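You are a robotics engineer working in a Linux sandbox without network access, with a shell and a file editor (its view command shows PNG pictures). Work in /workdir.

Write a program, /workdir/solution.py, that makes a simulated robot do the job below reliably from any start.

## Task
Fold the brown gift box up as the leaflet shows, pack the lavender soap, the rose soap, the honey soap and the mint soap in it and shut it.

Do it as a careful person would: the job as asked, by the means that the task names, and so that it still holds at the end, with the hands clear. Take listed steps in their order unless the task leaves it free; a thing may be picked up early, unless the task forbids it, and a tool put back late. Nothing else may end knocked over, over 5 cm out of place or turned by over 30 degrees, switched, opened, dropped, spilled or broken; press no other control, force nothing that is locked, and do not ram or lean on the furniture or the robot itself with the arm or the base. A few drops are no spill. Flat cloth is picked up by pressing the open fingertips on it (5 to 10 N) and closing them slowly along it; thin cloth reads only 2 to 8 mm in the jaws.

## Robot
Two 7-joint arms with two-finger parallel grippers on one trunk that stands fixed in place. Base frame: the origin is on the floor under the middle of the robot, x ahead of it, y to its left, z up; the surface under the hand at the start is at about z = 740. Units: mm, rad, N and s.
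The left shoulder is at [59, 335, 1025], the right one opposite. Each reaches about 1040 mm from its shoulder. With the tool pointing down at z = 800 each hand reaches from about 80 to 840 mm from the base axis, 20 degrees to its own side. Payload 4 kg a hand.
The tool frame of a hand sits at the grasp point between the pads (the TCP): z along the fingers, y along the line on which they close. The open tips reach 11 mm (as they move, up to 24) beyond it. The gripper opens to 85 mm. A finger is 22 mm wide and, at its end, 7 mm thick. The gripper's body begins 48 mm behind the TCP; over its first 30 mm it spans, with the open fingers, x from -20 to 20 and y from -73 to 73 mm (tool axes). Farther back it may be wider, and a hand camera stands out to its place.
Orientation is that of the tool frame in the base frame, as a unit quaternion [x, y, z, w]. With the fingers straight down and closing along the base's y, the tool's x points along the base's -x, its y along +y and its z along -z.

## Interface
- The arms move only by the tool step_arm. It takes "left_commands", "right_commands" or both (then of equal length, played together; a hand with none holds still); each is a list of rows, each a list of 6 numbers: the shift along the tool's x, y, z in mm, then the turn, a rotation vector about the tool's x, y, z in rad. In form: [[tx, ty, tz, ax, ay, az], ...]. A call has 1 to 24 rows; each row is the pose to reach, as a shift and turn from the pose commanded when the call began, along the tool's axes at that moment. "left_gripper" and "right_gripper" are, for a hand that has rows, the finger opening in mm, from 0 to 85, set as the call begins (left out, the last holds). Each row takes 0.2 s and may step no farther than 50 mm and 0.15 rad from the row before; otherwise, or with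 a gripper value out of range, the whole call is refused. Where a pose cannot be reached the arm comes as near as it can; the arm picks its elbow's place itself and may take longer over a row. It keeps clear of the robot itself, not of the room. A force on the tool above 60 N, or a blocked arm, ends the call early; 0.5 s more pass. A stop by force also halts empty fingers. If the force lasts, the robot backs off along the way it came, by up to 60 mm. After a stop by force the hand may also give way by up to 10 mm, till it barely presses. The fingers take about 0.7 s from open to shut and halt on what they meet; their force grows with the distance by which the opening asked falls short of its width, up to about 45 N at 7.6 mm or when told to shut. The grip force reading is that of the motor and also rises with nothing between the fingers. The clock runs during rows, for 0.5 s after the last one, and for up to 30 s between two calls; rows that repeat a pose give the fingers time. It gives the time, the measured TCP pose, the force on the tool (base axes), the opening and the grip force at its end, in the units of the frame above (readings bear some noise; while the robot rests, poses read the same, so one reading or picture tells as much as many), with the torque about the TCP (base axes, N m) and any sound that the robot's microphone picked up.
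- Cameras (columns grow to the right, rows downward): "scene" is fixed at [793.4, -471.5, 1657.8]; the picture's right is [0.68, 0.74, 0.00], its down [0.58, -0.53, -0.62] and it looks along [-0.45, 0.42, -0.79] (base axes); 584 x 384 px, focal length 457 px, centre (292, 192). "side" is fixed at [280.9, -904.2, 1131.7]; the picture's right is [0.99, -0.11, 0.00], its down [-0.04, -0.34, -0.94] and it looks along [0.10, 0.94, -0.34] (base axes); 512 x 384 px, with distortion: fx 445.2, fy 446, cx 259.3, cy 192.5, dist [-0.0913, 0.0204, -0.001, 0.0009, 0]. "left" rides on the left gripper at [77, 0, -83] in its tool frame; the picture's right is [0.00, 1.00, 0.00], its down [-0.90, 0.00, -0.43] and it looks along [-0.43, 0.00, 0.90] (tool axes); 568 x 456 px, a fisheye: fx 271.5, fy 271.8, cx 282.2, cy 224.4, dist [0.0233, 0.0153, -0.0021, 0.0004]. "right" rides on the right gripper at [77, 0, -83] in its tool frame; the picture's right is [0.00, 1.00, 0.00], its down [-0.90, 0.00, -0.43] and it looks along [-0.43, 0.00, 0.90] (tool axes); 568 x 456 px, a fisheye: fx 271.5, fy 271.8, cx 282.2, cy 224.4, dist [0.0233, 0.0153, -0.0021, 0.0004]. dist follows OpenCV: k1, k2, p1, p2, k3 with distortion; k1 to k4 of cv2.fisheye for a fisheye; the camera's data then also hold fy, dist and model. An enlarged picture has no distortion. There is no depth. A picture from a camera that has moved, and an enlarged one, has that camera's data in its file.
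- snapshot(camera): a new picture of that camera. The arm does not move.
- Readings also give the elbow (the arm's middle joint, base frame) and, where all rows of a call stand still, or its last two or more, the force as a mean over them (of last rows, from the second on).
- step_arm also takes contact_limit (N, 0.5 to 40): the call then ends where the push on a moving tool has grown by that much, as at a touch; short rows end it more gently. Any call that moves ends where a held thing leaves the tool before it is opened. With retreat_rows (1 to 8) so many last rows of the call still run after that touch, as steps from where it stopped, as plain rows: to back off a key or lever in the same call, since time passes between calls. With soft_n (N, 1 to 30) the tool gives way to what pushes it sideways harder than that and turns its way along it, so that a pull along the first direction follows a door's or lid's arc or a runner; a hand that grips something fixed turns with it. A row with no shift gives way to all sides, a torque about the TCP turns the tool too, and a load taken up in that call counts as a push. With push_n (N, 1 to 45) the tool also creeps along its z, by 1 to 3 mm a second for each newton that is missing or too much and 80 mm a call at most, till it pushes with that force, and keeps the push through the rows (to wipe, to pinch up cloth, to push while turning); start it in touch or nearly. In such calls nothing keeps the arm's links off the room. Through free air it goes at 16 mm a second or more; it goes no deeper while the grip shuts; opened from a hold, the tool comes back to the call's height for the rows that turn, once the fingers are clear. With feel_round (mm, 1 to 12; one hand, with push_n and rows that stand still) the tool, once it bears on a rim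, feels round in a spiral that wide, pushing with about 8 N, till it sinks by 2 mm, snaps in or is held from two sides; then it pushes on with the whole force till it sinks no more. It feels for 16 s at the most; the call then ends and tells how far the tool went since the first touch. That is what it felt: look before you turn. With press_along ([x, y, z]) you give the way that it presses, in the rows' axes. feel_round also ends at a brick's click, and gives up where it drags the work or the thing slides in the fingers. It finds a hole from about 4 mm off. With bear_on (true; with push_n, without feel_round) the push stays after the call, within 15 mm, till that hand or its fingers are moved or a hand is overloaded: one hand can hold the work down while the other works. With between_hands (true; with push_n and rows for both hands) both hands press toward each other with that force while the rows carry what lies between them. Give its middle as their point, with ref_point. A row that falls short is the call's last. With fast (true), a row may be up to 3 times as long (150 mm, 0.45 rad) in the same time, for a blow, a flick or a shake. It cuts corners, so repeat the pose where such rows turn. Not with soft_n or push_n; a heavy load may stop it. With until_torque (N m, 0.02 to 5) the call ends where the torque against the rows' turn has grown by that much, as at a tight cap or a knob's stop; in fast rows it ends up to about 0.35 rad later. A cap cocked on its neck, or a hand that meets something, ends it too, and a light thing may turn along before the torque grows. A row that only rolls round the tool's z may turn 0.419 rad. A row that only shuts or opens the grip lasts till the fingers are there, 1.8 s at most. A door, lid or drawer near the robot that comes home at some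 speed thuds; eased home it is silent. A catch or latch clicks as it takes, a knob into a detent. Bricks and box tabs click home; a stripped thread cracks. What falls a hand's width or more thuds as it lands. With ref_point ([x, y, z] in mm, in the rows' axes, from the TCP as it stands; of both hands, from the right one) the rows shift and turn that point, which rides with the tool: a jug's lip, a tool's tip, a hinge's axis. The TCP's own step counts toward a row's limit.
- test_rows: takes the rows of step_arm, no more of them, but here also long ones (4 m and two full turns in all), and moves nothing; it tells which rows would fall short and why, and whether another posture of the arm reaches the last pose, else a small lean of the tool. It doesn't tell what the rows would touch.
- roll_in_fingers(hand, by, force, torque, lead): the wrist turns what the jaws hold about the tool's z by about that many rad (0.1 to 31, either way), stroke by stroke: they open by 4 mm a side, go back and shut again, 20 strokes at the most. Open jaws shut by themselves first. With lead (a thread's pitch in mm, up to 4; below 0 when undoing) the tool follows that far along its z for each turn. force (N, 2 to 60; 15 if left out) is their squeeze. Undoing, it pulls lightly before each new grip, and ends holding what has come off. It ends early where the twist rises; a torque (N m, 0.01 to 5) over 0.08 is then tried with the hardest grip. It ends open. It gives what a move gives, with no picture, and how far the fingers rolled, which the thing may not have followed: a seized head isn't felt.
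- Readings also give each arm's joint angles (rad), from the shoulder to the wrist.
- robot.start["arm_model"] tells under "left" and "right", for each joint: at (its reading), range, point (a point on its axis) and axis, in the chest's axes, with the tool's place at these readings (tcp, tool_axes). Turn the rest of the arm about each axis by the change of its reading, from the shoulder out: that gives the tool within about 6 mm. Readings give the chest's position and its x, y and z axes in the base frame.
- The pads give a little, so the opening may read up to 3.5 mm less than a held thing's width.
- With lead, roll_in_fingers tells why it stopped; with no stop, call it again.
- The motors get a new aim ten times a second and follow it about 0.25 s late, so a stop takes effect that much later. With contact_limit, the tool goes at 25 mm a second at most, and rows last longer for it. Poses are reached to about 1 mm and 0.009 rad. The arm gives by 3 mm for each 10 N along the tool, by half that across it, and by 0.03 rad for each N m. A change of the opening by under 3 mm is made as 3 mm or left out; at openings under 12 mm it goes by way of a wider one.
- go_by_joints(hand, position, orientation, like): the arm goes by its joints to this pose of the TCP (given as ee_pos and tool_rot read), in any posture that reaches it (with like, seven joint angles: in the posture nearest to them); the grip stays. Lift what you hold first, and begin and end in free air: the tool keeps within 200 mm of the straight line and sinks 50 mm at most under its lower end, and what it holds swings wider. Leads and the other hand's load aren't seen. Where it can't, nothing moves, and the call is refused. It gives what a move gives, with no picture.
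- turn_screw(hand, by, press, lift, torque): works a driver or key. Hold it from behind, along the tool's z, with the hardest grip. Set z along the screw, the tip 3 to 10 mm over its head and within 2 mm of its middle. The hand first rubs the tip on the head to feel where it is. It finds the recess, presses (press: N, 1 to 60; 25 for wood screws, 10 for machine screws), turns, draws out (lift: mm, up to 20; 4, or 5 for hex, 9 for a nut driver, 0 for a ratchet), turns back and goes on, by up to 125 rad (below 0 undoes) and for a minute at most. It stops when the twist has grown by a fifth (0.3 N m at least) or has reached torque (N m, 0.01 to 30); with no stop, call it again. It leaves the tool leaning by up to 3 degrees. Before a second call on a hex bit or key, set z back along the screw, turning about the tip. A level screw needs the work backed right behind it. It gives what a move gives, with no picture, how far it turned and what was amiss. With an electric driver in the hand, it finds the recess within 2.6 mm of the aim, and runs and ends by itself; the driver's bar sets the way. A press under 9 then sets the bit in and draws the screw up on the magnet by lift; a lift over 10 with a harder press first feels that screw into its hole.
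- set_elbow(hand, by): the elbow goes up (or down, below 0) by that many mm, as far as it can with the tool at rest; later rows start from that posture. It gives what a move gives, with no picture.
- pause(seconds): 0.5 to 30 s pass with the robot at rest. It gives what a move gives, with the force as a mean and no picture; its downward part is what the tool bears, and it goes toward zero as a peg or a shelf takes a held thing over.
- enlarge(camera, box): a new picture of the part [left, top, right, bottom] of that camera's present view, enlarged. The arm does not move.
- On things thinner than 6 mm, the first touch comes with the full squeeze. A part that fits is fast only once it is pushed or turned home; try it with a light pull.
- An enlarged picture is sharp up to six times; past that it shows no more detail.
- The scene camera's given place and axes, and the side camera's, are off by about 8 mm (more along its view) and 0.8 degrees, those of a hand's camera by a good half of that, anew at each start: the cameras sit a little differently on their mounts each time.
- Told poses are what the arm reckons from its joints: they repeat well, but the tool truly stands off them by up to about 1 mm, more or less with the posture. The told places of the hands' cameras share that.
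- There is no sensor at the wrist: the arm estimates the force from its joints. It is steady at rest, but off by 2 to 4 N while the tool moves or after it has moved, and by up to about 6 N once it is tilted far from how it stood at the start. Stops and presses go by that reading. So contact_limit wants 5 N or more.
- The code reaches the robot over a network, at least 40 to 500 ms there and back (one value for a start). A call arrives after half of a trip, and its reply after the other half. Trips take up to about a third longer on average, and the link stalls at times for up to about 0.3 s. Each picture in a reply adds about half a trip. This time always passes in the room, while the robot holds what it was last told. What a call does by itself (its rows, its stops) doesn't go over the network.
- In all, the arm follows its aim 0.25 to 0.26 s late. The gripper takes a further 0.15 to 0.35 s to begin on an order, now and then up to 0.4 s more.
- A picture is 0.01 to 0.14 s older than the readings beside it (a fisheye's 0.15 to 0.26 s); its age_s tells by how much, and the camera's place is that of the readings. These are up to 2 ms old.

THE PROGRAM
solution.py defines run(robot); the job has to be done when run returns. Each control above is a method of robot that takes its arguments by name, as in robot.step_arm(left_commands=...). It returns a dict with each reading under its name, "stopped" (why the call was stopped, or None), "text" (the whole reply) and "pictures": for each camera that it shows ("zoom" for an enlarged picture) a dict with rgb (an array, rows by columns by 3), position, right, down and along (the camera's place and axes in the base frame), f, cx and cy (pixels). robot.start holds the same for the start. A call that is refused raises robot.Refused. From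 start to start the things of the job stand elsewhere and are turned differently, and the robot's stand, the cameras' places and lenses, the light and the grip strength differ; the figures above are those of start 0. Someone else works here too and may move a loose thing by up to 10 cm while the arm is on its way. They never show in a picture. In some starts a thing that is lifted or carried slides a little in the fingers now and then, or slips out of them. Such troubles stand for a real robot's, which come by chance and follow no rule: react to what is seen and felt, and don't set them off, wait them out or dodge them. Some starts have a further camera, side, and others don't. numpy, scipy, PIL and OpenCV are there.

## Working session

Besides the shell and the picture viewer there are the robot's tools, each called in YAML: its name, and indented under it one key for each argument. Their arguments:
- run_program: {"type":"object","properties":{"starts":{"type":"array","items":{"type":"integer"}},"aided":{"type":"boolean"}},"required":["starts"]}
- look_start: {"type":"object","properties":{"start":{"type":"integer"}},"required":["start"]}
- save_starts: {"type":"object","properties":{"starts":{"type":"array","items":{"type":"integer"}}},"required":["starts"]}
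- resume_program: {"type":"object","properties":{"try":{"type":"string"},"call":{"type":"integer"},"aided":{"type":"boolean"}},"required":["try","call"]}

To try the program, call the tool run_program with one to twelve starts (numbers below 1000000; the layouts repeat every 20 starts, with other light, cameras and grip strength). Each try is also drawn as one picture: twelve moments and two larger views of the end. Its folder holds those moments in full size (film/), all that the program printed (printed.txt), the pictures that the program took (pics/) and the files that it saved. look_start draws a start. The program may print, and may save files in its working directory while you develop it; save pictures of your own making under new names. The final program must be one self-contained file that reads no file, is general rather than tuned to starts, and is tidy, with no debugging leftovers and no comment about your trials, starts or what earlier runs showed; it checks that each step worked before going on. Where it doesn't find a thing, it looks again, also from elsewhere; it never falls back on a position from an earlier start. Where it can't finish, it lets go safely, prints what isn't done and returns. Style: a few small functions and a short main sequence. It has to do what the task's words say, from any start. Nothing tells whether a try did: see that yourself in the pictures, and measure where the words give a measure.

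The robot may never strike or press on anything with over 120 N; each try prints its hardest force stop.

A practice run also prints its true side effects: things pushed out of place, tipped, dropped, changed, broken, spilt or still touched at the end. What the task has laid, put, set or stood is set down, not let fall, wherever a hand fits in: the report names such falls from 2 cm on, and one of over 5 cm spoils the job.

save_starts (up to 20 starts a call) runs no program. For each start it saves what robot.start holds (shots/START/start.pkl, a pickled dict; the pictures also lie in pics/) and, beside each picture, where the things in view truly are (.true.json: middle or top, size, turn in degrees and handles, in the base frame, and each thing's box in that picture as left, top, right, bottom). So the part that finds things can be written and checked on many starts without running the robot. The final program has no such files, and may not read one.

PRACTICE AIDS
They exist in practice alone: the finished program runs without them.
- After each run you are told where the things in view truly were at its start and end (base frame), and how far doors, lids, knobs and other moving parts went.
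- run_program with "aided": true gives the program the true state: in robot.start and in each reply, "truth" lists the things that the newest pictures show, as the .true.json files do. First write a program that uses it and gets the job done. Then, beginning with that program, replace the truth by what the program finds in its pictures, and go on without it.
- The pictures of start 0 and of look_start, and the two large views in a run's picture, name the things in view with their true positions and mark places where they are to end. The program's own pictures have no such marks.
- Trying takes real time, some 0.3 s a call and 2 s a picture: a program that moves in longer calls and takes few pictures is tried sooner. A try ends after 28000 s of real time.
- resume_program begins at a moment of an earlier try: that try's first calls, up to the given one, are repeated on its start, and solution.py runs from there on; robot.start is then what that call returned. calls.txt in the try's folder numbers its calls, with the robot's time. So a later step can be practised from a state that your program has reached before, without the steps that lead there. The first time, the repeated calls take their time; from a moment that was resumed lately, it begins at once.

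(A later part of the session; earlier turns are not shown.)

```bash
cd /workdir; cat src/p3.py src/p4.py; cat dev/wrap.py dev/lg.py dev/mk.sh
```

```text
def survey(arms, tries=3):
    """Look over the table with both hands: find the blank, and calibrate the cameras on it."""
    views = []
    for shift in (0, -60, 60)[:tries]:
        for y, height, turn in ((180, 280, 60), (190, 280, 165), (300, 300, 270)):
            arms.move({hand: [upright(470 + shift, side * y, height, turn)] for hand, side in SPIN.items()})
            views += [arms.view(hand) for hand in SPIN]
        x, y, turn = search_box(Box("left", (500, 0, 0)), views[-6:], range(-90, 270, 3))
        box = Box("left", (x, y, turn)) if turn < 90 else Box("right", (x, y, turn - 180))
        if fit_box(box, views[-6:], list(arms.mount.values())):
            table = Table(views, box)
            if len(table.soaps) == len(SOAPS):
                return box, table
    raise Failed("the blank or a soap is not in sight")


def locate(arms, box, hand, y, height=170):
    """Look at the box from above this y of its own, and update its place."""
    last = box.place.copy()
    for x, higher in ((0, 0), (30, 60), (-30, 110)):
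        arms.go(hand, arms.above(hand, 130), box.pose(hand, (x, y, height + higher)))
        view = arms.view(hand)
        if fit_box(box, [view]):
            return view
        box.place = last.copy()
        box.place = search_box(box, [view], range(-45, 46, 3)) + last * [0, 0, 1]
        if fit_box(box, [view]):
            return view
        box.place = last.copy()
    raise Failed("the box is not to be made out")


# ---------------------------------------------------------------- folding

def lift_hands(arms):
    arms.move({hand: [arms.above(hand, 130)] for hand in SPIN}, 25)


def stand_by(arms, box, hand, y):
    arms.go(hand, arms.above(hand, 150), box.pose(hand, (0, y, 150)))


def hold(arms, box, hand, point, lean, look_from):
    """Pin the card to the table with one hand's shut fingers, and look where it lies now with the other."""
    other = other_hand(hand)

    def at(z):
        return box.pose(hand, (*point, z), (0, lean * box.end(hand)))

    stand_by(arms, box, other, look_from)
    arms.go(hand, arms.above(hand), at(110), grip=0)
    arms.go(hand, at(30), at(12), step=20)
    arms.go(hand, at(-8), step=5)
    spot = box.world([*point, 0])
    locate(arms, box, other, look_from)
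    if np.linalg.norm(box.world([*point, 0]) - spot) > 20:
        raise Failed("the box has moved")


def let_go(arms, hand):
    pose = arms.aim[hand]
    arms.go(hand, pose + [0, 0, 24, 0, 0, 0], step=6)
    arms.go(hand, arms.above(hand, 130), step=25)


def pry(arms, hand, at, width, bite):
    """Lift a flat panel off the table by the friction of the fingers on its edge, far enough to stay up a little."""
    arms.go(hand, at(width + 9, 110), at(width + 9, 12), grip=0)
    arms.go(hand, at(width + 9, -1), at(width - bite, -1), step=5)
    arms.go(hand, *[at(*(width * cos_sin(angle) - (bite, 1))) for angle in (10, 21, 31, 42)], step=4)
    arms.go(hand, at(*(width * cos_sin(42) + (3, -1))), at(width + 16, width / 2), step=8)


def crease(arms, hand, at, width, peak, bulge, seconds):
    """Get behind a lifted panel and fold it over to the peak angle, from which it springs back part way."""
    def arc(angle):
        c, s = cos_sin(angle)
        off = bulge * np.clip((135 - angle) / 50, 0, 1)  # the fingers' backs are thicker than their tips
        if angle < 75:
            return at(width * c + off - 2, width * s - 10)
        return at((width - 10) * c + (1.5 + off) * s, 2 + (width - 10) * s - 1.5 * c)

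    arms.go(hand, at(width + 16, 20), at(width + 12, 5), step=15)
    arms.go(hand, *map(arc, [20, 30, 45, 60, *range(80, peak - 5, 15), peak]), step=8)
    if seconds:
        arms.wait(seconds)
    arms.go(hand, *map(arc, range(peak - 15, 80, -15)), at(36, width - 7), at(40, 110), step=12)


def side_hand(box):
    """The hand for a side wall: the one that can turn with a skewed blank, else the one that has more elbow room."""
    _, y, skew = box.place
    return "right" if (skew if abs(skew) > 10 else y) > 0 else "left"


def fold_side(arms, box, side):
    hand = side_hand(box) if side == "near" else box.back
    holder, end = other_hand(hand), box.end(hand)
    hold(arms, box, holder, (0, -12 * end), 26, 130 * end)
    at = box.across(hand, side + " side")
    arms.go(hand, at(60, 120, v=60 * end))
    pry(arms, hand, at, 51.5, 16)
    v, sway = (35, 3) if side == "near" else (45, 15)
    crease(arms, hand, partial(at, lean=3, v=v * end, sway=sway * end), 51.5, 137, 6, 8)
    box.bend({side + " side": 79})
    let_go(arms, holder)
    locate(arms, box, hand, 130 * end)


def release_side(arms, hand):
    arms.grip(hand, 30)
    arms.go(hand, arms.aim[hand] + np.r_[rotation(hand, arms.aim[hand]).apply([0, 0, -110]), 0, 0, 0], step=25)


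def work_place(box, table):
    """Where both hands reach the whole blank, clear of the table's edge and of what stands behind."""
    nearest = max(table.edge + 146, 420)
    for x in np.linspace(max(nearest, 450), nearest, 7):
        goal = Box(box.front, (x, SPIN[box.front] * np.interp(x, (420, 520), (70, -10)), 0))
        if table.room(goal.footprint()).min() > 55:
            break
    return goal


def slide_way(box, goal):
    """First straighten the blank and draw it in, then shift it along the table."""
    stops = [box.place, [goal.place[0], box.place[1], goal.place[2]], goal.place]
    return [Box(box.front, place) for a, b in zip(stops, stops[1:]) for place in np.linspace(a, b, 5)]


def slide(arms, box, table):
    goal = work_place(box, table)
    clear_way(arms, table, slide_way(box, goal))
    hand = side_hand(box)
    end = box.end(hand)
    stand_by(arms, box, other_hand(hand), -230 * end)
    locate(arms, box, hand, 130 * end)
    arms.go(hand, box.pose(hand, (84, 0, 110), (8, 0), 45), grip=45)
    arms.go(hand, box.pose(hand, (81, 0, 26), (8, 0), 45), step=20)
    arms.grip(hand, 0, box.pose(hand, (80.5, 0, 24), (8, 0)))
    way = slide_way(box, goal)
    arms.move({hand: [step.pose(hand, (80.5, 0, 24), (8, 0)) for step in way],
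               other_hand(hand): [step.pose(other_hand(hand), (0, -230 * end, 150)) for step in way]}, 12)
    box.place = goal.place.copy()
    release_side(arms, hand)
    locate(arms, box, hand, 130 * end)
    if np.any(np.abs(box.place - goal.place) > (10, 20, 4)):
        raise Failed("the blank did not follow")


def fold_ear(arms, box, side, end):
    """Sweep an ear inwards with one finger; a back ear is also pinched, as nothing else will hold it in."""
    hand, x = box.back if end == "back" else box.front, SIDES[side]
    y = box.end(hand)
    hold(arms, box, other_hand(hand), (0, -12 if y > 0 else 25), 26 if y > 0 else 20, 130 if y > 0 else -95)

    def at(u, v, z, gap=70):
        return box.pose(hand, (x * u, y * v, z), (0, 5 * y), gap, edge=(-x * gap / 2, 0))

    arms.go(hand, at(118, 112, 120, 0), at(118, 112, 18, 0), grip=0, step=30)
    arms.go(hand, at(95, 112, 18, 0), step=20)
    arms.grip(hand, 70, at(60, 112, 20), 4)
    arms.go(hand, at(47, 102, 20), at(44, 88, 20), at(48, 62, 20), step=10)
    if end == "back":
        arms.grip(hand, 9, at(70, 62, 18, 9), 6)
        arms.wait(5)
        arms.grip(hand, 40, at(60, 62, 20, 40))
        arms.go(hand, at(60, 62, 120, 40), step=30)
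    else:
        arms.go(hand, at(52, 58, 20), at(48, 62, 20), at(44, 88, 20), at(47, 102, 20), at(58, 118, 20), step=10)
        arms.go(hand, at(60, 120, 120))
    box.bend({f"{side} {end} ear": 100 if end == "back" else 72, side + " side": 73})
    let_go(arms, other_hand(hand))
    locate(arms, box, hand, 130 if y > 0 else -95)


def fold_front(arms, box):
    """Raise the front wall, roll its top and the inner wall over the ears, and click the tabs home."""
    hand, holder = box.front, box.back
    stand_by(arms, box, hand, -170)
    locate(arms, box, holder, 130)
    at = partial(box.across(hand, "front wall", edge=False), lean=0)

    def wall(x, z, lean, y=35, sway=28, gap=0):
        return box.pose(holder, (x, y, z), (lean, sway), gap)

    arms.go(hand, at(130, 110, lean=35), at(127, 9, lean=35), grip=0)
    arms.go(holder, wall(95, 110, 14, gap=45), grip=45)
    arms.go(holder, wall(88, 45, 14, gap=45), wall(82, 26, 14, gap=45), step=20)
    arms.grip(holder, 0, wall(81.5, 22, 14))
    arms.go(holder, wall(81.5, 46.5, 14, sway=32.8), step=6)  # tips the blank, so that a finger gets under its end
    arms.go(hand, at(99, 8, lean=35), step=10)
    arms.go(holder, wall(81.5, 22, 14), wall(83, 14, 20), step=6)
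    arms.go(hand, *[at(*radius * cos_sin(angle), lean=lean)
                    for angle, radius, lean in ((15, 99, 35), (30, 98, 35), (50, 96, 28), (68, 94, 15))], step=10)
    arms.go(holder, wall(76.5, 14, 0), step=6)
    arms.go(hand, at(10, 92), at(-12, 86), at(-30, 75), at(-36, 54), step=6)
    for _ in range(4):  # the far ear wedges under the wall's top unless it is let off a few times
        for _ in range(3):
            arms.go(hand, at(-38, 48), step=6)
            arms.go(hand, at(-38, 64), at(-38, 54), step=20)
        arms.go(hand, at(-42, 42), step=6)
        if arms.push(hand) < 14:
            break
    else:
        raise Failed("the front wall's top does not go over the ears")
    arms.go(hand, at(-46, 34), at(-44, 25), at(-37, 16), at(-30, 12, lean=-3), step=6)
    clicks = arms.clicks
    for push, seat in ((24, 44), (30, 42), (34, 40)):
        arms.go(hand, at(-31, 9, lean=-5, v=30), step=8)
        arms.move({hand: [at(push - 31, 9 + push / 10, lean=-5, v=30)],
                   holder: [wall(76.5, 14, 0, y=35 + 0.8 * push)]}, 4)
        arms.move({hand: [at(-30, 12, lean=-5, v=30)], holder: [wall(76.5, 14, 0)]}, 6)
        arms.go(hand, at(-30, 80, v=30), at(-5, 80), at(-5, 60), step=12)
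        arms.go(hand, at(-5, seat), step=4)
        arms.go(hand, at(-5, 80), step=12)
        if arms.clicks > clicks:
            break
        arms.go(hand, at(-45, 80), at(-45, 20), step=12)
    else:
        raise Failed("the tabs do not click home")
    release_side(arms, holder)
    stand_by(arms, box, hand, -170)
    box.bend({"front wall": 90, "wall top": 90, "inner wall": 90, "near side": 90, "far side": 90}, loose=False)
    box.bend({"near front ear": 90, "far front ear": 90})
    locate(arms, box, holder, 130)


def raise_back(arms, box, length, top):
    """With the front hand on the side wall, get under the end of the lid and push the back wall upright."""
    hand, holder = box.back, box.front
    at = box.across(hand, "back wall")

    def wall(y, z, lean=-32, gap=0):
        return box.pose(holder, (76.5, y, z), (0, lean), gap)

    arms.move({hand: [arms.above(hand, 150), at(270, 150, 20), at(265, 16, 35)]}, grip=0)
    arms.go(holder, arms.above(holder), wall(-82, 110, gap=34), grip=34)
    arms.go(holder, wall(-33, 32, gap=34), step=20)
    arms.grip(holder, 0, wall(-32, 30))
    if not 0.5 < arms.gap(holder) < 9:
        raise Failed("the side wall is not between the fingers")
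    arms.go(holder, wall(-38.7, 39, -43), step=5)  # tips the box on its front edge
    arms.go(hand, at(length - 14, 16, 35), step=12)
    arms.go(holder, wall(-32, 28), step=5)
    arc = [at(*(length - 14) * cos_sin(angle), lean)
           for angle, lean in ((15, 36), (30, 42), (45, 48), (60, 42), (75, 32), (top, 22))]
    arms.go(hand, *arc, step=12)
    return at, arc


def fold_back_wall(arms, box):
    """Crease the back wall, which won't stay up before the lid is shut, and lay the lid down again to work on."""
    stand_by(arms, box, box.front, -170)
    locate(arms, box, box.back, 130)
    at, arc = raise_back(arms, box, 246.5, 96)
    arms.go(box.back, *arc[-2:0:-1], at(255, 145, 35), at(200, 235, 15), step=25)
    arms.go(box.back, at(110, 200), at(115, 130), step=25)
    arms.go(box.back, at(100, 50), at(70, 12), at(70, -1), step=10)
    arms.wait(10)
    let_go(arms, box.back)
    release_side(arms, box.front)
    box.bend({"back wall": 10})


def hold_lid(arms, box, x):
    """The lid is held flat, which tips the tray back a little; so only the lid's part tells the box's place."""
    box.angles["back wall"] = 0
    box.loose = {panel for panel in PANELS if box.angles[panel]}
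    hold(arms, box, box.front, (x, 190), 26, 310)


def fold_flap(arms, box):
    """The flap is creased lightly: pressing on the inner wall is what keeps the lid shut."""
    hold_lid(arms, box, 0)
    at = box.across(box.back, "flap")
    pry(arms, box.back, at, 42.4, 11)
    crease(arms, box.back, partial(at, lean=8), 42.4, 100, 0, 0)
    box.bend({"flap": 48})
    locate(arms, box, box.back, 310)
    let_go(arms, box.front)


def fold_wing(arms, box, side):
    """The wings are creased to stand just over upright, so that they go in between the side walls."""
    hold_lid(arms, box, -25 * SIDES[side])
    at = box.across(box.back, side + " wing")
    arms.go(box.back, at(60, 120, v=90))
    pry(arms, box.back, at, 43.5, 16)
    crease(arms, box.back, partial(at, lean=5, v=35, sway=5 if side == "near" else 18), 43.5, 163, 6, 8)
    box.bend({side + " wing": 96})
    locate(arms, box, box.back, 310)
    let_go(arms, box.front)


def locate_tray(arms, box):
    box.loose = PANELS.keys() - {"bottom", "near side", "far side", "front wall", "wall top"}
    stand_by(arms, box, box.back, 230)
    return locate(arms, box, box.front, 20)


def shut_lid(arms, box):
    """Swing the lid over, then tuck its flap in behind the inner wall and press it home."""
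    hand, pusher = box.front, box.back
    locate_tray(arms, box)
    at, _ = raise_back(arms, box, 204, 89)

    def behind_lid(angle, radius, lean):
        c, s = cos_sin(90 + angle)
        return at(radius * c + 1.5 * s, 52.5 + radius * s - 1.5 * c, lean)

    def on_flap(y, z, lean=0):
        return box.pose(hand, (0, y, z), (0, lean), 64, 180, (0, -32))

    def on_lid(z):
        return box.pose(hand, (0, -50, z), turn=180)

    arms.go(pusher, behind_lid(15, 128, 25), behind_lid(33, 128, 25), step=10)
    release_side(arms, hand)
    arms.go(hand, box.pose(hand, (0, -200, 190), turn=180), grip=64)
    arms.go(pusher, behind_lid(50, 115, 25), behind_lid(62, 90, 30), step=8)
    arms.go(hand, on_flap(-125, 160, -15), on_flap(-122, 112, -12))
    arms.go(hand, on_flap(-115, 100, -8), step=8)
    arms.go(pusher, at(30, 110, 30), at(25, 42, 25), step=20)
    arms.go(pusher, at(-4, 42, 25), step=6)
    arms.go(hand, on_flap(-100, 98, -4), on_flap(-88, 92), on_flap(-78, 87), on_flap(-70, 84), on_flap(-66, 83),
            on_flap(-68, 70, -6), on_flap(-71, 60, -10), step=6)
    arms.go(hand, on_flap(-85, 62, -10), on_flap(-90, 130), step=10)
    arms.go(hand, on_lid(130), on_lid(130), on_lid(95), grip=0)
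    arms.go(hand, on_lid(50), step=5)
    arms.wait(8)
    arms.go(hand, on_lid(130), step=10)
    arms.go(pusher, at(25, 42, 25), at(30, 130, 25), step=10)
    box.bend({"back wall": 90, "lid": 90, "flap": 90})
    locate_tray(arms, box)


# ---------------------------------------------------------------- the soaps

def reach(hand, pose):
    """How far the wrist is from the shoulder."""
    wrist = pose[:3] - rotation(hand, pose).apply([0, 0, 310])
    return np.linalg.norm(wrist - [59, 335 * SPIN[hand], 1025])


def soap_pose(hand, x, y, height, turn, lean):
    """Fingertips at this height over a point, leaning about the line on which they close."""
    tilt = rotation(hand, upright(x, y, 0, turn)).apply([0, lean, 0])
    pose = np.r_[x, y, TABLE + height, turn, tilt[:2]]
    return pose - np.r_[rotation(hand, pose).apply([0, 0, tip_reach(40)]), 0, 0, 0]


def choose_grasp(table, name):
    """The (hand, turn, lean, width) that suits the soap's place best; upright and across its width if possible."""
    x, y, direction = table.soaps[name]
    hand = "left" if y > 0 else "right"
    others = np.array([soap[:2] for other, soap in table.soaps.items() if other != name])
    options = []
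    for quarter in range(4):
        turn = (SPIN[hand] * direction + 90 * quarter + 40) % 360 - 40
        for lean in (0, -10, 10, -20, 20):
            width, pose = 55 if quarter % 2 else 40, soap_pose(hand, x, y, 9, turn, lean)
            spots = pose[:3] + rotation(hand, pose).apply([[0, 55, -60], [0, -55, -60], [85, 0, -100], [0, 0, -250]])
            fingers = [x, y] + rotation(hand, pose).apply([[0, width / 2 + 18, 0], [0, -width / 2 - 18, 0]])[:, :2]
            lacks = [*((25, 25, 35, 65) - table.room(spots)), reach(hand, pose) - 715, 280 - reach(hand, pose),
                     45 - np.linalg.norm(fingers[:, None] - others, axis=2).min(), 2 * (abs(turn - 165) - 115)]
            options.append((np.maximum(lacks, 0).sum() + abs(lean) / 2 + (width - 40) / 2 + abs(turn - 200) / 100,
                            hand, turn, lean, width))
    return min(options)[1:]


def travel(arms, hand, pose, **options):
    """Go over to a pose along the table's near part, away from what stands at the back."""
    start = arms.above(hand, pose[2] - TABLE)
    corner = (start + pose) / 2
    corner[:2] = (start[0], pose[1]) if start[0] < pose[0] else (pose[0], start[1])
    corner[2] = start[2]
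    arms.go(hand, start, corner, pose, **options)


def pick_soap(arms, table, name):
    """Look at the soap from right above until it lies where it was last seen, then take it."""
    for _ in range(4):
        hand, turn, lean, width = choose_grasp(table, name)
        x, y, _ = last = table.soaps[name]
        travel(arms, hand, soap_pose(hand, x, y, 120, turn, lean), grip=85)
        arms.go(hand, soap_pose(hand, x, y, 75, turn, lean))
        grid = table_grid(1.25, (x - 150, x + 150), (y - 150, y + 150), 19)
        score, *place = find_soap(name, [arms.view(hand)], grid)
        if score < SOAP_SEEN:
            raise Failed(f"the {name} soap is not where it was")
        x, y, direction = table.soaps[name] = np.array(place)
        if np.linalg.norm(place[:2] - last[:2]) < 15:
            break
    else:
        raise Failed(f"the {name} soap does not lie still")
    turn += (SPIN[hand] * direction - turn + 45) % 90 - 45
    at = partial(soap_pose, hand, x, y, turn=turn, lean=lean)
    arms.go(hand, at(45), at(32), grip=width + 24, step=15)
    arms.go(hand, at(9), step=8, contact_limit=12)
    arms.grip(hand, width - 4, rows=4)
    if abs(arms.gap(hand) - width) > 2:
        raise Failed(f"the {name} soap is not in the fingers")
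    arms.go(hand, at(120), step=25)
    return hand, turn, lean, width


def set_down(arms, hand, at, width, name):
    """Lower the held soap to the poses at(height of its underside), and let it go."""
    travel(arms, hand, at(111), step=30)
    arms.go(hand, at(30), step=25)
    if arms.gap(hand) < width - 2:
        raise Failed(f"the {name} soap slipped out of the fingers")
    arms.go(hand, at(0.5), step=6)
    arms.grip(hand, width + 7)
    arms.go(hand, at(50), step=15)
    arms.go(hand, at(111))


def park_soap(arms, table, name, grasp, boxes):
    """Set the held soap down on the nearest free spot that is in easy reach and out of the blank's way."""
    hand, turn, lean, width = grasp
    spots = table.grid[::3, ::3, :2].reshape(-1, 2)
    others = [soap[:2] for other, soap in table.soaps.items() if other != name]
    far = np.linalg.norm(spots - [59, 335 * SPIN[hand]], axis=1)
    lacks = [110 - distance(spots, np.vstack([box.footprint() for box in boxes])), 105 - distance(spots, others),
             130 - table.room(spots), table.edge + 50 - spots[:, 0], far - 600, 350 - far,
             np.abs(spots[:, 1] - SPIN[hand] * 320) - 200]
    x, y = spots[np.argmin(np.maximum(lacks, 0).sum(axis=0) + distance(spots, [table.soaps[name][:2]]) / 20)]
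    set_down(arms, hand, lambda z: soap_pose(hand, x, y, 9 + z, 180, lean), width, name)
    table.soaps[name] = np.array([x, y, 0 if width == 40 else 90])


def distance(points, others):
    """From each point to the nearest of the others."""
    return KDTree(others).query(points)[0]


def clear_way(arms, table, boxes):
    """Move the soaps that lie too near the blank at any of these places."""
    for name in SOAPS:
        if distance(table.soaps[name][:2], np.vstack([box.footprint() for box in boxes])) < 85:
            spread_hands(arms)
            park_soap(arms, table, name, pick_soap(arms, table, name), boxes)


def spread_hands(arms):
    arms.move({hand: [arms.above(hand, 150), upright(450, 280 * side, 150)] for hand, side in SPIN.items()})


def pack_soap(arms, box, table, name, slot):
    spread_hands(arms)
    hand, _, lean, width = grasp = pick_soap(arms, table, name)
    if lean or width != 40:
        park_soap(arms, table, name, grasp, [box])
        hand, _, lean, width = pick_soap(arms, table, name)
    set_down(arms, hand, lambda z: box.pose(hand, (*slot, 12 + z), gap=40), width, name)
    table.soaps[name] = np.r_[box.world([*slot, 0])[:2], box.place[2] + 90]


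def attempt(arms, step, *args, tries=3):
    for left in reversed(range(tries)):
        try:
            return step(arms, *args)
        except Failed as trouble:
            print(f"{step.__name__}: {trouble}")
            lift_hands(arms)
            if not left:
                raise


def job(arms):
    box, table = survey(arms)
    attempt(arms, clear_way, table, slide_way(box, work_place(box, table)))
    attempt(arms, fold_side, box, "near")
    attempt(arms, slide, box, table)
    attempt(arms, fold_side, box, "far")
    for end in ("back", "front"):
        for side in ("far", "near"):
            attempt(arms, fold_ear, box, side, end)
    attempt(arms, fold_front, box, tries=1)
    attempt(arms, fold_back_wall, box)
    attempt(arms, fold_flap, box)
    for side in SIDES:
        attempt(arms, fold_wing, box, side)
    locate_tray(arms, box)
    for name, slot in zip(SOAPS, SLOTS):
        attempt(arms, pack_soap, box, table, name, slot)
    attempt(arms, shut_lid, box, tries=1)
    spread_hands(arms)


def run(robot):
    arms = Arms(robot)
    try:
        job(arms)
    except (Failed, robot.Refused) as trouble:
        print("not done:", trouble)


# ---- dev logging
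import pickle, sys
class Logged:
    def __init__(s, robot): s.r = robot; s.start = robot.start; s.Refused = robot.Refused; s.log = []; s.truth = {}; s.note(robot.start, 'start', {})
    def __getattr__(s, name):
        def call(**k):
            rep = getattr(s.r, name)(**k); s.note(rep, name, k); return rep
        return call
    def note(s, rep, name, k):
        f = sys._getframe(2); stack = []; state = {}
        while f and f.f_code.co_name != 'run':
            stack.append((f.f_code.co_name, f.f_lineno))
            for v in f.f_locals.values():
                if isinstance(v, Box) and v is f.f_locals.get('box'): state['box'] = (v.front, v.place.tolist(), dict(v.angles), sorted(v.loose))
                if isinstance(v, Arms) and hasattr(v, 'mount'): state['mount'] = {h: m.tolist() for h, m in v.mount.items()}; state['aim'] = {h: p.tolist() for h, p in v.aim.items()}
                if isinstance(v, Table): state['soaps'] = {n: p.tolist() for n, p in v.soaps.items()}; state['edge'] = v.edge
            f = f.f_back
        e = {k: v for k, v in rep.items() if k != 'pictures'}
        if name == 'snapshot': e['picture'] = {**rep['pictures'][k['camera']], 'hand': k['camera']}; e['picture']['rgb'] = cv2.imencode('.png', e['picture']['rgb'])[1]
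        s.log.append(e | state | {'call': name, 'stack': stack})
inner_run = run
def run(robot):
    r = Logged(robot)
    try: (globals().get('dev_run') or inner_run)(r)
    finally: pickle.dump(r.log, open('log.pkl', 'wb'))
"""lg.py RUN [regex of step] : timeline of a logged run"""
import sys,pickle,re,numpy as np,glob
SHORT={'right side':'Rs','left side':'Ls','right front ear':'Rfe','left front ear':'Lfe','right back ear':'Rbe','left back ear':'Lbe','front wall':'fw','wall top':'top','inner wall':'in','back wall':'bw','lid':'lid','right lid wing':'Rw','left lid wing':'Lw','lid flap':'flap'}
def load(run):
    d=glob.glob(f'/workdir/runs/{run}')[0]; L=pickle.load(open(d+'/log.pkl','rb')); T={}
    for e in L:
        for t in e.get('truth') or []: T[t['name'].replace('brown gift box ','')]=t
        e['T']=dict(T); e['q']={v:round(T[k]['now']) for k,v in SHORT.items() if k in T}
        if 'brown gift box' in T: t=T['brown gift box']; e['place']=np.r_[t['centre'][:2],(t['yaw']+90)%180-90]; e['tilt']=t['tilt']
        names=[n for n,l in e['stack']]; e['step']=names[names.index('attempt')-1] if 'attempt' in names else names[-2] if len(names)>1 else ''
        e['where']=next((f'{n}:{l}' for n,l in e['stack'] if n not in('call','play','move','go','grip','wait','view')),'')
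    return L
def line(i,e,last):
    q=' '.join(f'{k}={v}' for k,v in e['q'].items() if abs(v-last.get(k,0))>=2); last.update({k:v for k,v in e['q'].items() if abs(v-last.get(k,0))>=2})
    return f"{i} {e.get('time',0):.0f}s {e['where']} {q}"
def extra(e): return [l[:150] for l in e.get('text','').split('\n') if l and e['call']!='snapshot' and not l.startswith(('time','left_','right_','chest','left joints','right joints','stops so far'))]
if __name__=='__main__':
    L=load(sys.argv[1]); last={}; np.set_printoptions(precision=1,suppress=True)
    if len(sys.argv)>2:
        a,b=map(int,sys.argv[2].split('-')); last=dict(L[a-1]['q'])
        for i in range(a,min(b+1,len(L))):
            e=L[i]
            if e['call']!='snapshot': print(line(i,e,last),'|',*e.get('place',np.zeros(3)).astype(int),*(['tilt',e['tilt']] if e.get('tilt') else []),*[np.round(e[h+'_ft_force']).astype(int) for h in('left','right')],*extra(e))
    else:
        errs=[]
        for i,e in enumerate(L):
            n=L[i+1] if i+1<len(L) else None
            if e['call']=='snapshot' and n and 'box' in n and 'place' in e and e['where'].startswith('locate') and not n['where'].startswith('locate'): errs.append((np.array(n['box'][1])-e['place'])*(e['tilt']<2))
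            x=[l for l in extra(e) if 'contact' not in l] if i else []
            if x: print('   ',i,e['where'],*x)
            if n is None or n['step']!=e['step'] or [l for m,l in n['stack'] if m in('job','attempt')]!=[l for m,l in e['stack'] if m in('job','attempt')]:
                print(i,f"{e.get('time',0):.0f}s",e['step'],line(i,e,last).split(' ',3)[3],'|',*e.get('place',np.zeros(3)).astype(int),'err',*[np.array(errs)[np.abs(errs).argmax(0),[0,1,2]]] if errs else ''); errs=[]
        R={h:np.array(L[0]['arm_model'][h]['range']) for h in('left','right')}
        for h in R:
            J=[(np.minimum(np.array(e[h+'_joint angles'])-R[h][:,0],R[h][:,1]-e[h+'_joint angles']),e['where']) for e in L if h+'_joint angles' in e]; M=np.array([j for j,w in J])
            print(h,[(k+1,round(M[:,k].min(),2),J[M[:,k].argmin()][1]) for k in range(7) if M[:,k].min()<.2])
cd /workdir; cat src/p1.py src/p2.py src/p3.py src/p4.py > final.py; cat final.py dev/wrap.py $1 > solution.py; python -c "import solution" && wc -l final.py
```

```bash
cd /workdir; ls runs | tail -5; python dev/lg.py 034_start0; python dev/lg.py 034_start9; python dev/lg.py 034_start13
```

```text
033_start8
033_start9
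034_start0
034_start13
034_start9
0 0s   | 520 71 -7 err
15 0s survey  | 520 71 -7 err
30 43s clear_way  | 520 71 -7 err
51 0s fold_side Rs=15 | 523 71 -6 err [ 0.1 -3.   0.6]
64 0s slide  | 523 71 -6 err [ 0.2 -3.   0.6]
65 114s lift_hands  | 523 71 -6 err
78 0s slide  | 523 71 -6 err [ 0.2 -3.   0.6]
79 136s lift_hands  | 523 71 -6 err
92 0s slide  | 523 71 -6 err [-0.2 -2.8  0.6]
93 159s lift_hands  | 523 71 -6 err
left []
right []
0 0s   | 612 56 -18 err
15 0s survey  | 612 56 -18 err
30 55s clear_way  | 612 56 -18 err
51 0s fold_side  | 617 55 -18 err [1.1 0.7 0.4]
64 0s slide  | 617 55 -18 err [ 1.6  0.8 -0.4]
65 142s lift_hands  | 617 55 -18 err
78 0s slide  | 617 55 -18 err [ 1.9  1.  -0.4]
79 170s lift_hands  | 617 55 -18 err
92 0s slide  | 617 55 -18 err [ 1.5  1.  -0.4]
93 198s lift_hands  | 617 55 -18 err
left []
right []
0 0s   | 482 -54 -24 err
15 0s survey  | 482 -54 -24 err
45 69s clear_way  | 482 -54 -24 err
66 0s fold_side  | 486 -55 -25 err [ 1.7  2.  -0.3]
79 0s slide  | 486 -55 -25 err [0.8 1.5 0.2]
80 136s lift_hands  | 486 -55 -25 err
93 0s slide  | 486 -55 -25 err [0.9 1.6 0.3]
94 156s lift_hands  | 486 -55 -25 err
107 0s slide  | 486 -55 -25 err [0.9 1.7 0.2]
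108 176s lift_hands  | 486 -55 -25 err
left []
right []
```

```bash
cd /workdir; cat dev/steps.py | head -120; cat dev/t7.py
```

```text
def rise(a,h,z=110):
    p,R=a.cmd[h]; return V(p[0],p[1],max(p[2],740+z)),R
def park(a,b,h,y,turn=270,z=130):
    a.go(h,rise(a,h),b.pose(h,(0,y,z),turn))
def hold(a,b,h,xy,lean,press=10,turn=270):
    a.go(h,rise(a,h),b.pose(h,(*xy,90),turn,lean),grip=0); a.go(h,b.pose(h,(*xy,12),turn,lean)); a.go(h,b.pose(h,(*xy,4-press),turn,lean),step=5)
def plane(b,h,hinge,out,turn,gap,pad=1):
    """poses in the upright plane across a crease: u outward from the crease, z up, v along it"""
    out=V(*out); along=np.abs(out[::-1])
    return lambda u,z,lean=0,v=0,sway=0,gap=gap: b.pose(h,(*(V(*hinge)+u*out+v*along),z),turn,lean*out+sway*along,gap,pad*out)
def pry(a,h,at,L,top=40,bite=17,lean=8,release=True):
    a.go(h,rise(a,h),at(L+9,90,lean),grip=GAP); a.go(h,at(L+9,12,lean))
    a.go(h,at(L+9,-2,lean),step=5); a.go(h,at(L-bite,-2,lean),step=5); show(a,'bite')
    a.go(h,*[at(L*cs(t)[0]-bite,L*cs(t)[1]-1,lean) for t in np.linspace(0,top,5)[1:]],step=4); show(a,'lift')
    if release: a.go(h,at(L+9,L*.45,lean),step=8)
GAP=40
def crease(a,h,at,L,peak,v=0,sway=0,wait=8):
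    k=dict(lean=15,v=v,sway=sway); r=L-10
    def arc(t):
        c,n=cs(t)
        return at(L*c,L*n-9,**k) if t<75 else at(r*c+1.5*n,3.5+r*n-1.5*c,**k)
    a.go(h,at(L+12,30,**k),at(L+8,6,**k),step=15)
    a.go(h,*[arc(t) for t in[20,30,45,60,*range(80,peak-5,15),peak]],step=8); show(a,'over')
    a.pause(wait)
    a.go(h,*[arc(t) for t in range(peak-20,95,-20)],at(22,L-7,**k),at(28,100,**k),step=15); show(a,'done')
def sides(a):
    b=true_box(a); park(a,b,b.back,150); hold(a,b,b.front,(0,-12),(0,-26),12)
    for s in(1,-1):
        b=true_box(a); at=plane(b,b.back,(s*76.5,0),(s,0),270,GAP)
        a.go(b.back,rise(a,b.back),at(60,110,10,60))
        pry(a,b.back,at,51.5)
        b=true_box(a); at=plane(b,b.back,(s*76.5,0),(s,0),270,GAP)
        crease(a,b.back,at,51.5,137,45,15)
        a.go(b.back,at(0,120,0,90))
def ear(a,s,e):
    b=true_box(a); h=b.back if e>0 else b.front
    at=lambda x,y,z,gap: b.pose(h,(s*x,e*y,z),270,(0,e*5),gap,(-s,0))
    a.go(h,rise(a,h),at(118,112,90,0),grip=0)
    a.go(h,at(118,112,18,0),at(95,112,18,0),step=20)
    a.go(h,*[at(60,112,20,70)]*4,grip=70)
    a.go(h,at(47,102,20,70),at(44,88,20,70),at(48,62,20,70),at(52,58,20,70),step=10); show(a,'swept',el=60)
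    a.go(h,at(48,62,20,70),at(44,88,20,70),at(47,102,20,70),at(58,118,20,70),step=10); show(a,'ear',el=60)
    a.go(h,at(60,120,100,70))
def ears(a):
    b=true_box(a)
    for s in(-1,1): ear(a,s,1)
    park(a,b,b.front,-170); hold(a,b,b.back,(0,25),(0,20),10)
    for s in(-1,1): ear(a,s,-1)
K=dict(az=0,el=15,at=(0,-60,60),scale=1.3)
def front_roll(a,Y=35,X=0):
    b=true_box(a); h,k=b.front,b.back; at=plane(b,h,(0,-81.6),(0,-1),270,0)
    wall=lambda x,z,lx,ly=28,gap=0: b.pose(k,(x,Y,z),270,(lx,ly),gap)
    a.go(h,rise(a,h),at(130,90,35,X),grip=0); a.go(h,at(127,9,35,X))
    a.go(k,rise(a,k),wall(95,90,14,28,45),grip=45); a.go(k,wall(88,45,14,28,45),wall(82,26,14,28,45),step=20)
    a.go(k,*[wall(81.5,22,14)]*3,grip=0); show(a,'grip',**K)
    a.go(k,wall(81.5,22+(328-Y)*cs(4.8)[1],14,32.8),step=6); show(a,'tip',**K)
    a.go(h,at(103,8,35,X),step=10); show(a,'under',**K)
    a.go(k,wall(81.5,22,14),wall(83,14,20),step=6); show(a,'down',**K)
    a.go(h,*[at(r*cs(t)[0],r*cs(t)[1],l,X) for t,r,l in((15,101,35),(30,99,35),(50,96,28),(68,94,15))],step=10); show(a,'up',**K)
    a.go(k,wall(76.5,14,0),step=6); show(a,'square',**K)
    for seg in ROLL:
        a.go(h,*[at(u,z,l,X) for u,z,l in seg],step=6); show(a,str(seg[-1]),**K)
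    a.go(h,at(-30,20,0,X),at(-30,90,0,X),step=10); show(a,'back',**K)
ROLL=[[(10,92,0),(-12,86,0)],[(-30,75,0),(-36,54,0)],[(-46,36,0)],[(-44,27,0),(-37,19,0)],[(-27,16,-3)],[(-18,16,-5)],[(-10,16,-5)]]
def resync(a):
    a.move({h:[(a.cmd[h][0]+[0,0,60],a.cmd[h][1])] for h in SPIN}); a.cmd={h:a.pose(h) for h in SPIN}
def slide(a,b,goal,press=3):
    spots={b.front:(0,-60),b.back:(0,200)}
    on=lambda c,z: {h:[c.pose(h,(*p,z))] for h,p in spots.items()}
    a.move(on(b,90),grip={h:0 for h in spots}); show(a,'above'); a.move(on(b,10)); a.move(on(b,3-press),step=4); show(a,'press')
    a.move(on(goal,3-press),step=8); show(a,'slid'); a.move(on(goal,90),step=20)

def front(a):
    b=true_box(a); park(a,b,b.front,-170); front_roll(a)
def flatten(a,h,at,L,v=0,sway=0,peak=170,wait=8):
    k=dict(lean=15,v=v,sway=sway); r=L-10
    def arc(t):
        c,n=cs(t)
        return at(L*c,L*n-9,**k) if t<75 else at(r*c+1.5*n,4+r*n-1.5*c,**k)
    a.go(h,at(L+12,30,**k),at(L+8,6,**k),step=15)
    a.go(h,*[arc(t) for t in[20,30,45,60,*range(80,peak-5,15),peak]],step=8); show(a,'over',**K2)
    a.pause(wait)
    a.go(h,*[arc(t) for t in range(peak-15,90,-15)],at(22,L-7,**k),at(28,100,**k),step=12); show(a,'done',**K2)
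K2=dict(az=20,el=25,at=(0,150,60),scale=.9)
def lid_panels(a):
    b=true_box(a); h=b.back
    a.go(h,rise(a,h),b.pose(h,(0,330,130),180)); hold(a,b,b.front,(0,170),(0,-26),12)
    b=true_box(a); pry(a,h,plane(b,h,(0,285.6),(0,1),180,GAP),42.4,bite=11)
    b=true_box(a); flatten(a,h,plane(b,h,(0,285.6),(0,1),180,GAP),42.4)
    for s in(1,-1):
        b=true_box(a); park(a,b,h,300); hold(a,b,b.front,(-s*25,185),(0,-26),12)
        b=true_box(a); at=plane(b,h,(s*72,200),(s,0),270,GAP)
        a.go(h,at(60,110,10,60)); pry(a,h,at,43.5)
        b=true_box(a); at=plane(b,h,(s*72,200),(s,0),270,GAP)
        flatten(a,h,at,43.5,45,18)
    park(a,b,h,300)
def rim(a,b):
    h=b.front; at=lambda z: b.pose(h,(0,-86,z),270,(0,-30))
    a.go(h,rise(a,h,130),at(110),grip=0); a.go(h,at(62)); a.go(h,at(46),step=5)
K3=dict(az=0,el=10,at=(0,90,100),scale=.8)
def back_wall(a):
    b=true_box(a); h=b.back; rim(a,b)
    def at(t,up,gap):
        c,n=cs(t); return b.pose(h,(70,81.5+150*c-up*n,1.5+150*n+up*c),270,(0,30-t),gap)
    a.go(h,at(0,70,50),grip=50); a.go(h,at(0,16,50),step=20); a.go(h,*[at(0,16,0)]*3,grip=0); show(a,'wing',**K3)
    a.go(h,*[at(t,16,0) for t in range(5,56,10)],step=10); show(a,'raised',**K3)
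    a.go(h,at(40,16,0),at(28,16,0),step=10); a.go(h,*[at(28,16,40)]*3,grip=40); a.go(h,at(28,80,40)); show(a,'let go',**K3)
def shut(a):
    b=true_box(a); h=b.back
    at=lambda y,z,lean: b.pose(h,(0,y,z),180,(0,lean),0,(0,-1))
    a.go(h,rise(a,h,220),at(320,200,30),grip=0); a.go(h,at(310,30,35))
    for t,r,l in((10,180,35),(30,180,35),(50,180,30),(70,180,25),(88,180,20)):
        a.go(h,at(81.5+r*cs(t)[0]+6,r*cs(t)[1],l),step=15); show(a,f'wall{t}',**K3)
    for t in(105,120,130,140,150,160,170,176,180,183):
        c,n=cs(t); a.go(h,at(81.5+125*c+4*n,52.5+125*n-4*c,20),step=8); show(a,f'lid{t}',**K3)
    a.pause(3); a.go(h,at(-43,120,20),step=8); show(a,'off',**K3)
    a.go(b.front,rise(a,b.front),step=10); show(a,'free',**K3)
def across(b,h,hinge,out):
    """poses of the shut fingertips in the upright plane across a crease; u,z give the tip's edge that faces the crease"""
    out=V(*out); along=np.abs(out[::-1])
"""final code on my own sim, vision stubbed by truth.  usage: t7.py seed first last [draw]"""
import sys
import sim as S
exec(''.join(open(f'src/p{i}.py').read() for i in(1,2,3,4)))
np.set_printoptions(precision=0,suppress=True,linewidth=200)
class Sim(S.Sim):
    def reply(s):
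        r=super().reply(); a=getattr(s,'arms',None)
        for h in SPIN: r[h+'_joint angles']=[0]*6+[np.radians(150-(a.aim[h][3] if a else 0))]
        return r
    def step_arm(s,contact_limit=None,**k):
        r=super().step_arm(**k)
        if s.on and (f:=sys._getframe(1)):
            while f.f_code.co_name in('play','move','go','grip'): f=f.f_back
            if f.f_code.co_name in s.on:
                q=s.angles(); print(f.f_code.co_name,f.f_lineno,*[f'{k}={q[k]:.0f}' for k in s.keys],'tilt',r['truth'][0]['tilt'],s.report()); s.draw(f'{f.f_code.co_name} {f.f_lineno}',**s.cam)
        return r
    def crease(s,dt):
        super().crease(dt); q=np.degrees(s.d.qpos[s.qa]); over=np.degrees(s.m.qpos_spring[s.qa])-q-14
        i=s.names.index('back wall')
        if over[i]>0: s.peak[i]=max(15,s.peak[i]-over[i]/s.ratio); s.held[i]*=.9
S.Sim=Sim; Sim.on=()
def truth_place(r):
    t=r.reply()['truth'][0]; return np.r_[t['centre'][:2],(t['yaw']+90)%180-90]
def locate(arms,box,hand,y,height=170):
    arms.go(hand,arms.above(hand,130),box.pose(hand,(0,y,height))); box.place=truth_place(arms.robot)
def setup(seed,stage,**kw):
    r=S.random_sim(seed,**kw) if seed>=0 else Sim(**(dict(centre=(440,60),yaw=180,mu_table=.45)|kw))
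    if stage>=1: S.preset(r,{'side':135,'front ear':138,'back ear':166})
    if stage>=2:
        for n in r.names:
            if 'side' in n or 'front' in n or n in('wall top','inner wall'): i=r.names.index(n); r.d.qpos[r.qa[i]]=np.pi/2; r.peak[i]=max(r.peak[i],90)
        r.locked=True
    if stage>=3: S.preset(r,{'lid wing':162}); S.preset(r,{'lid flap':100,'back wall':30},False)
    S.mujoco.mj_forward(r.m,r.d); arms=Arms(r); r.arms=arms; box=Box('left',truth_place(r))
    class A: cmd={}
    for h in SPIN:
        p=upright(450,280*SPIN[h],150); S.place(r,A,h,(p[:3],rotation(h,p)),0); arms.aim[h]=p
    return r,arms,box
```

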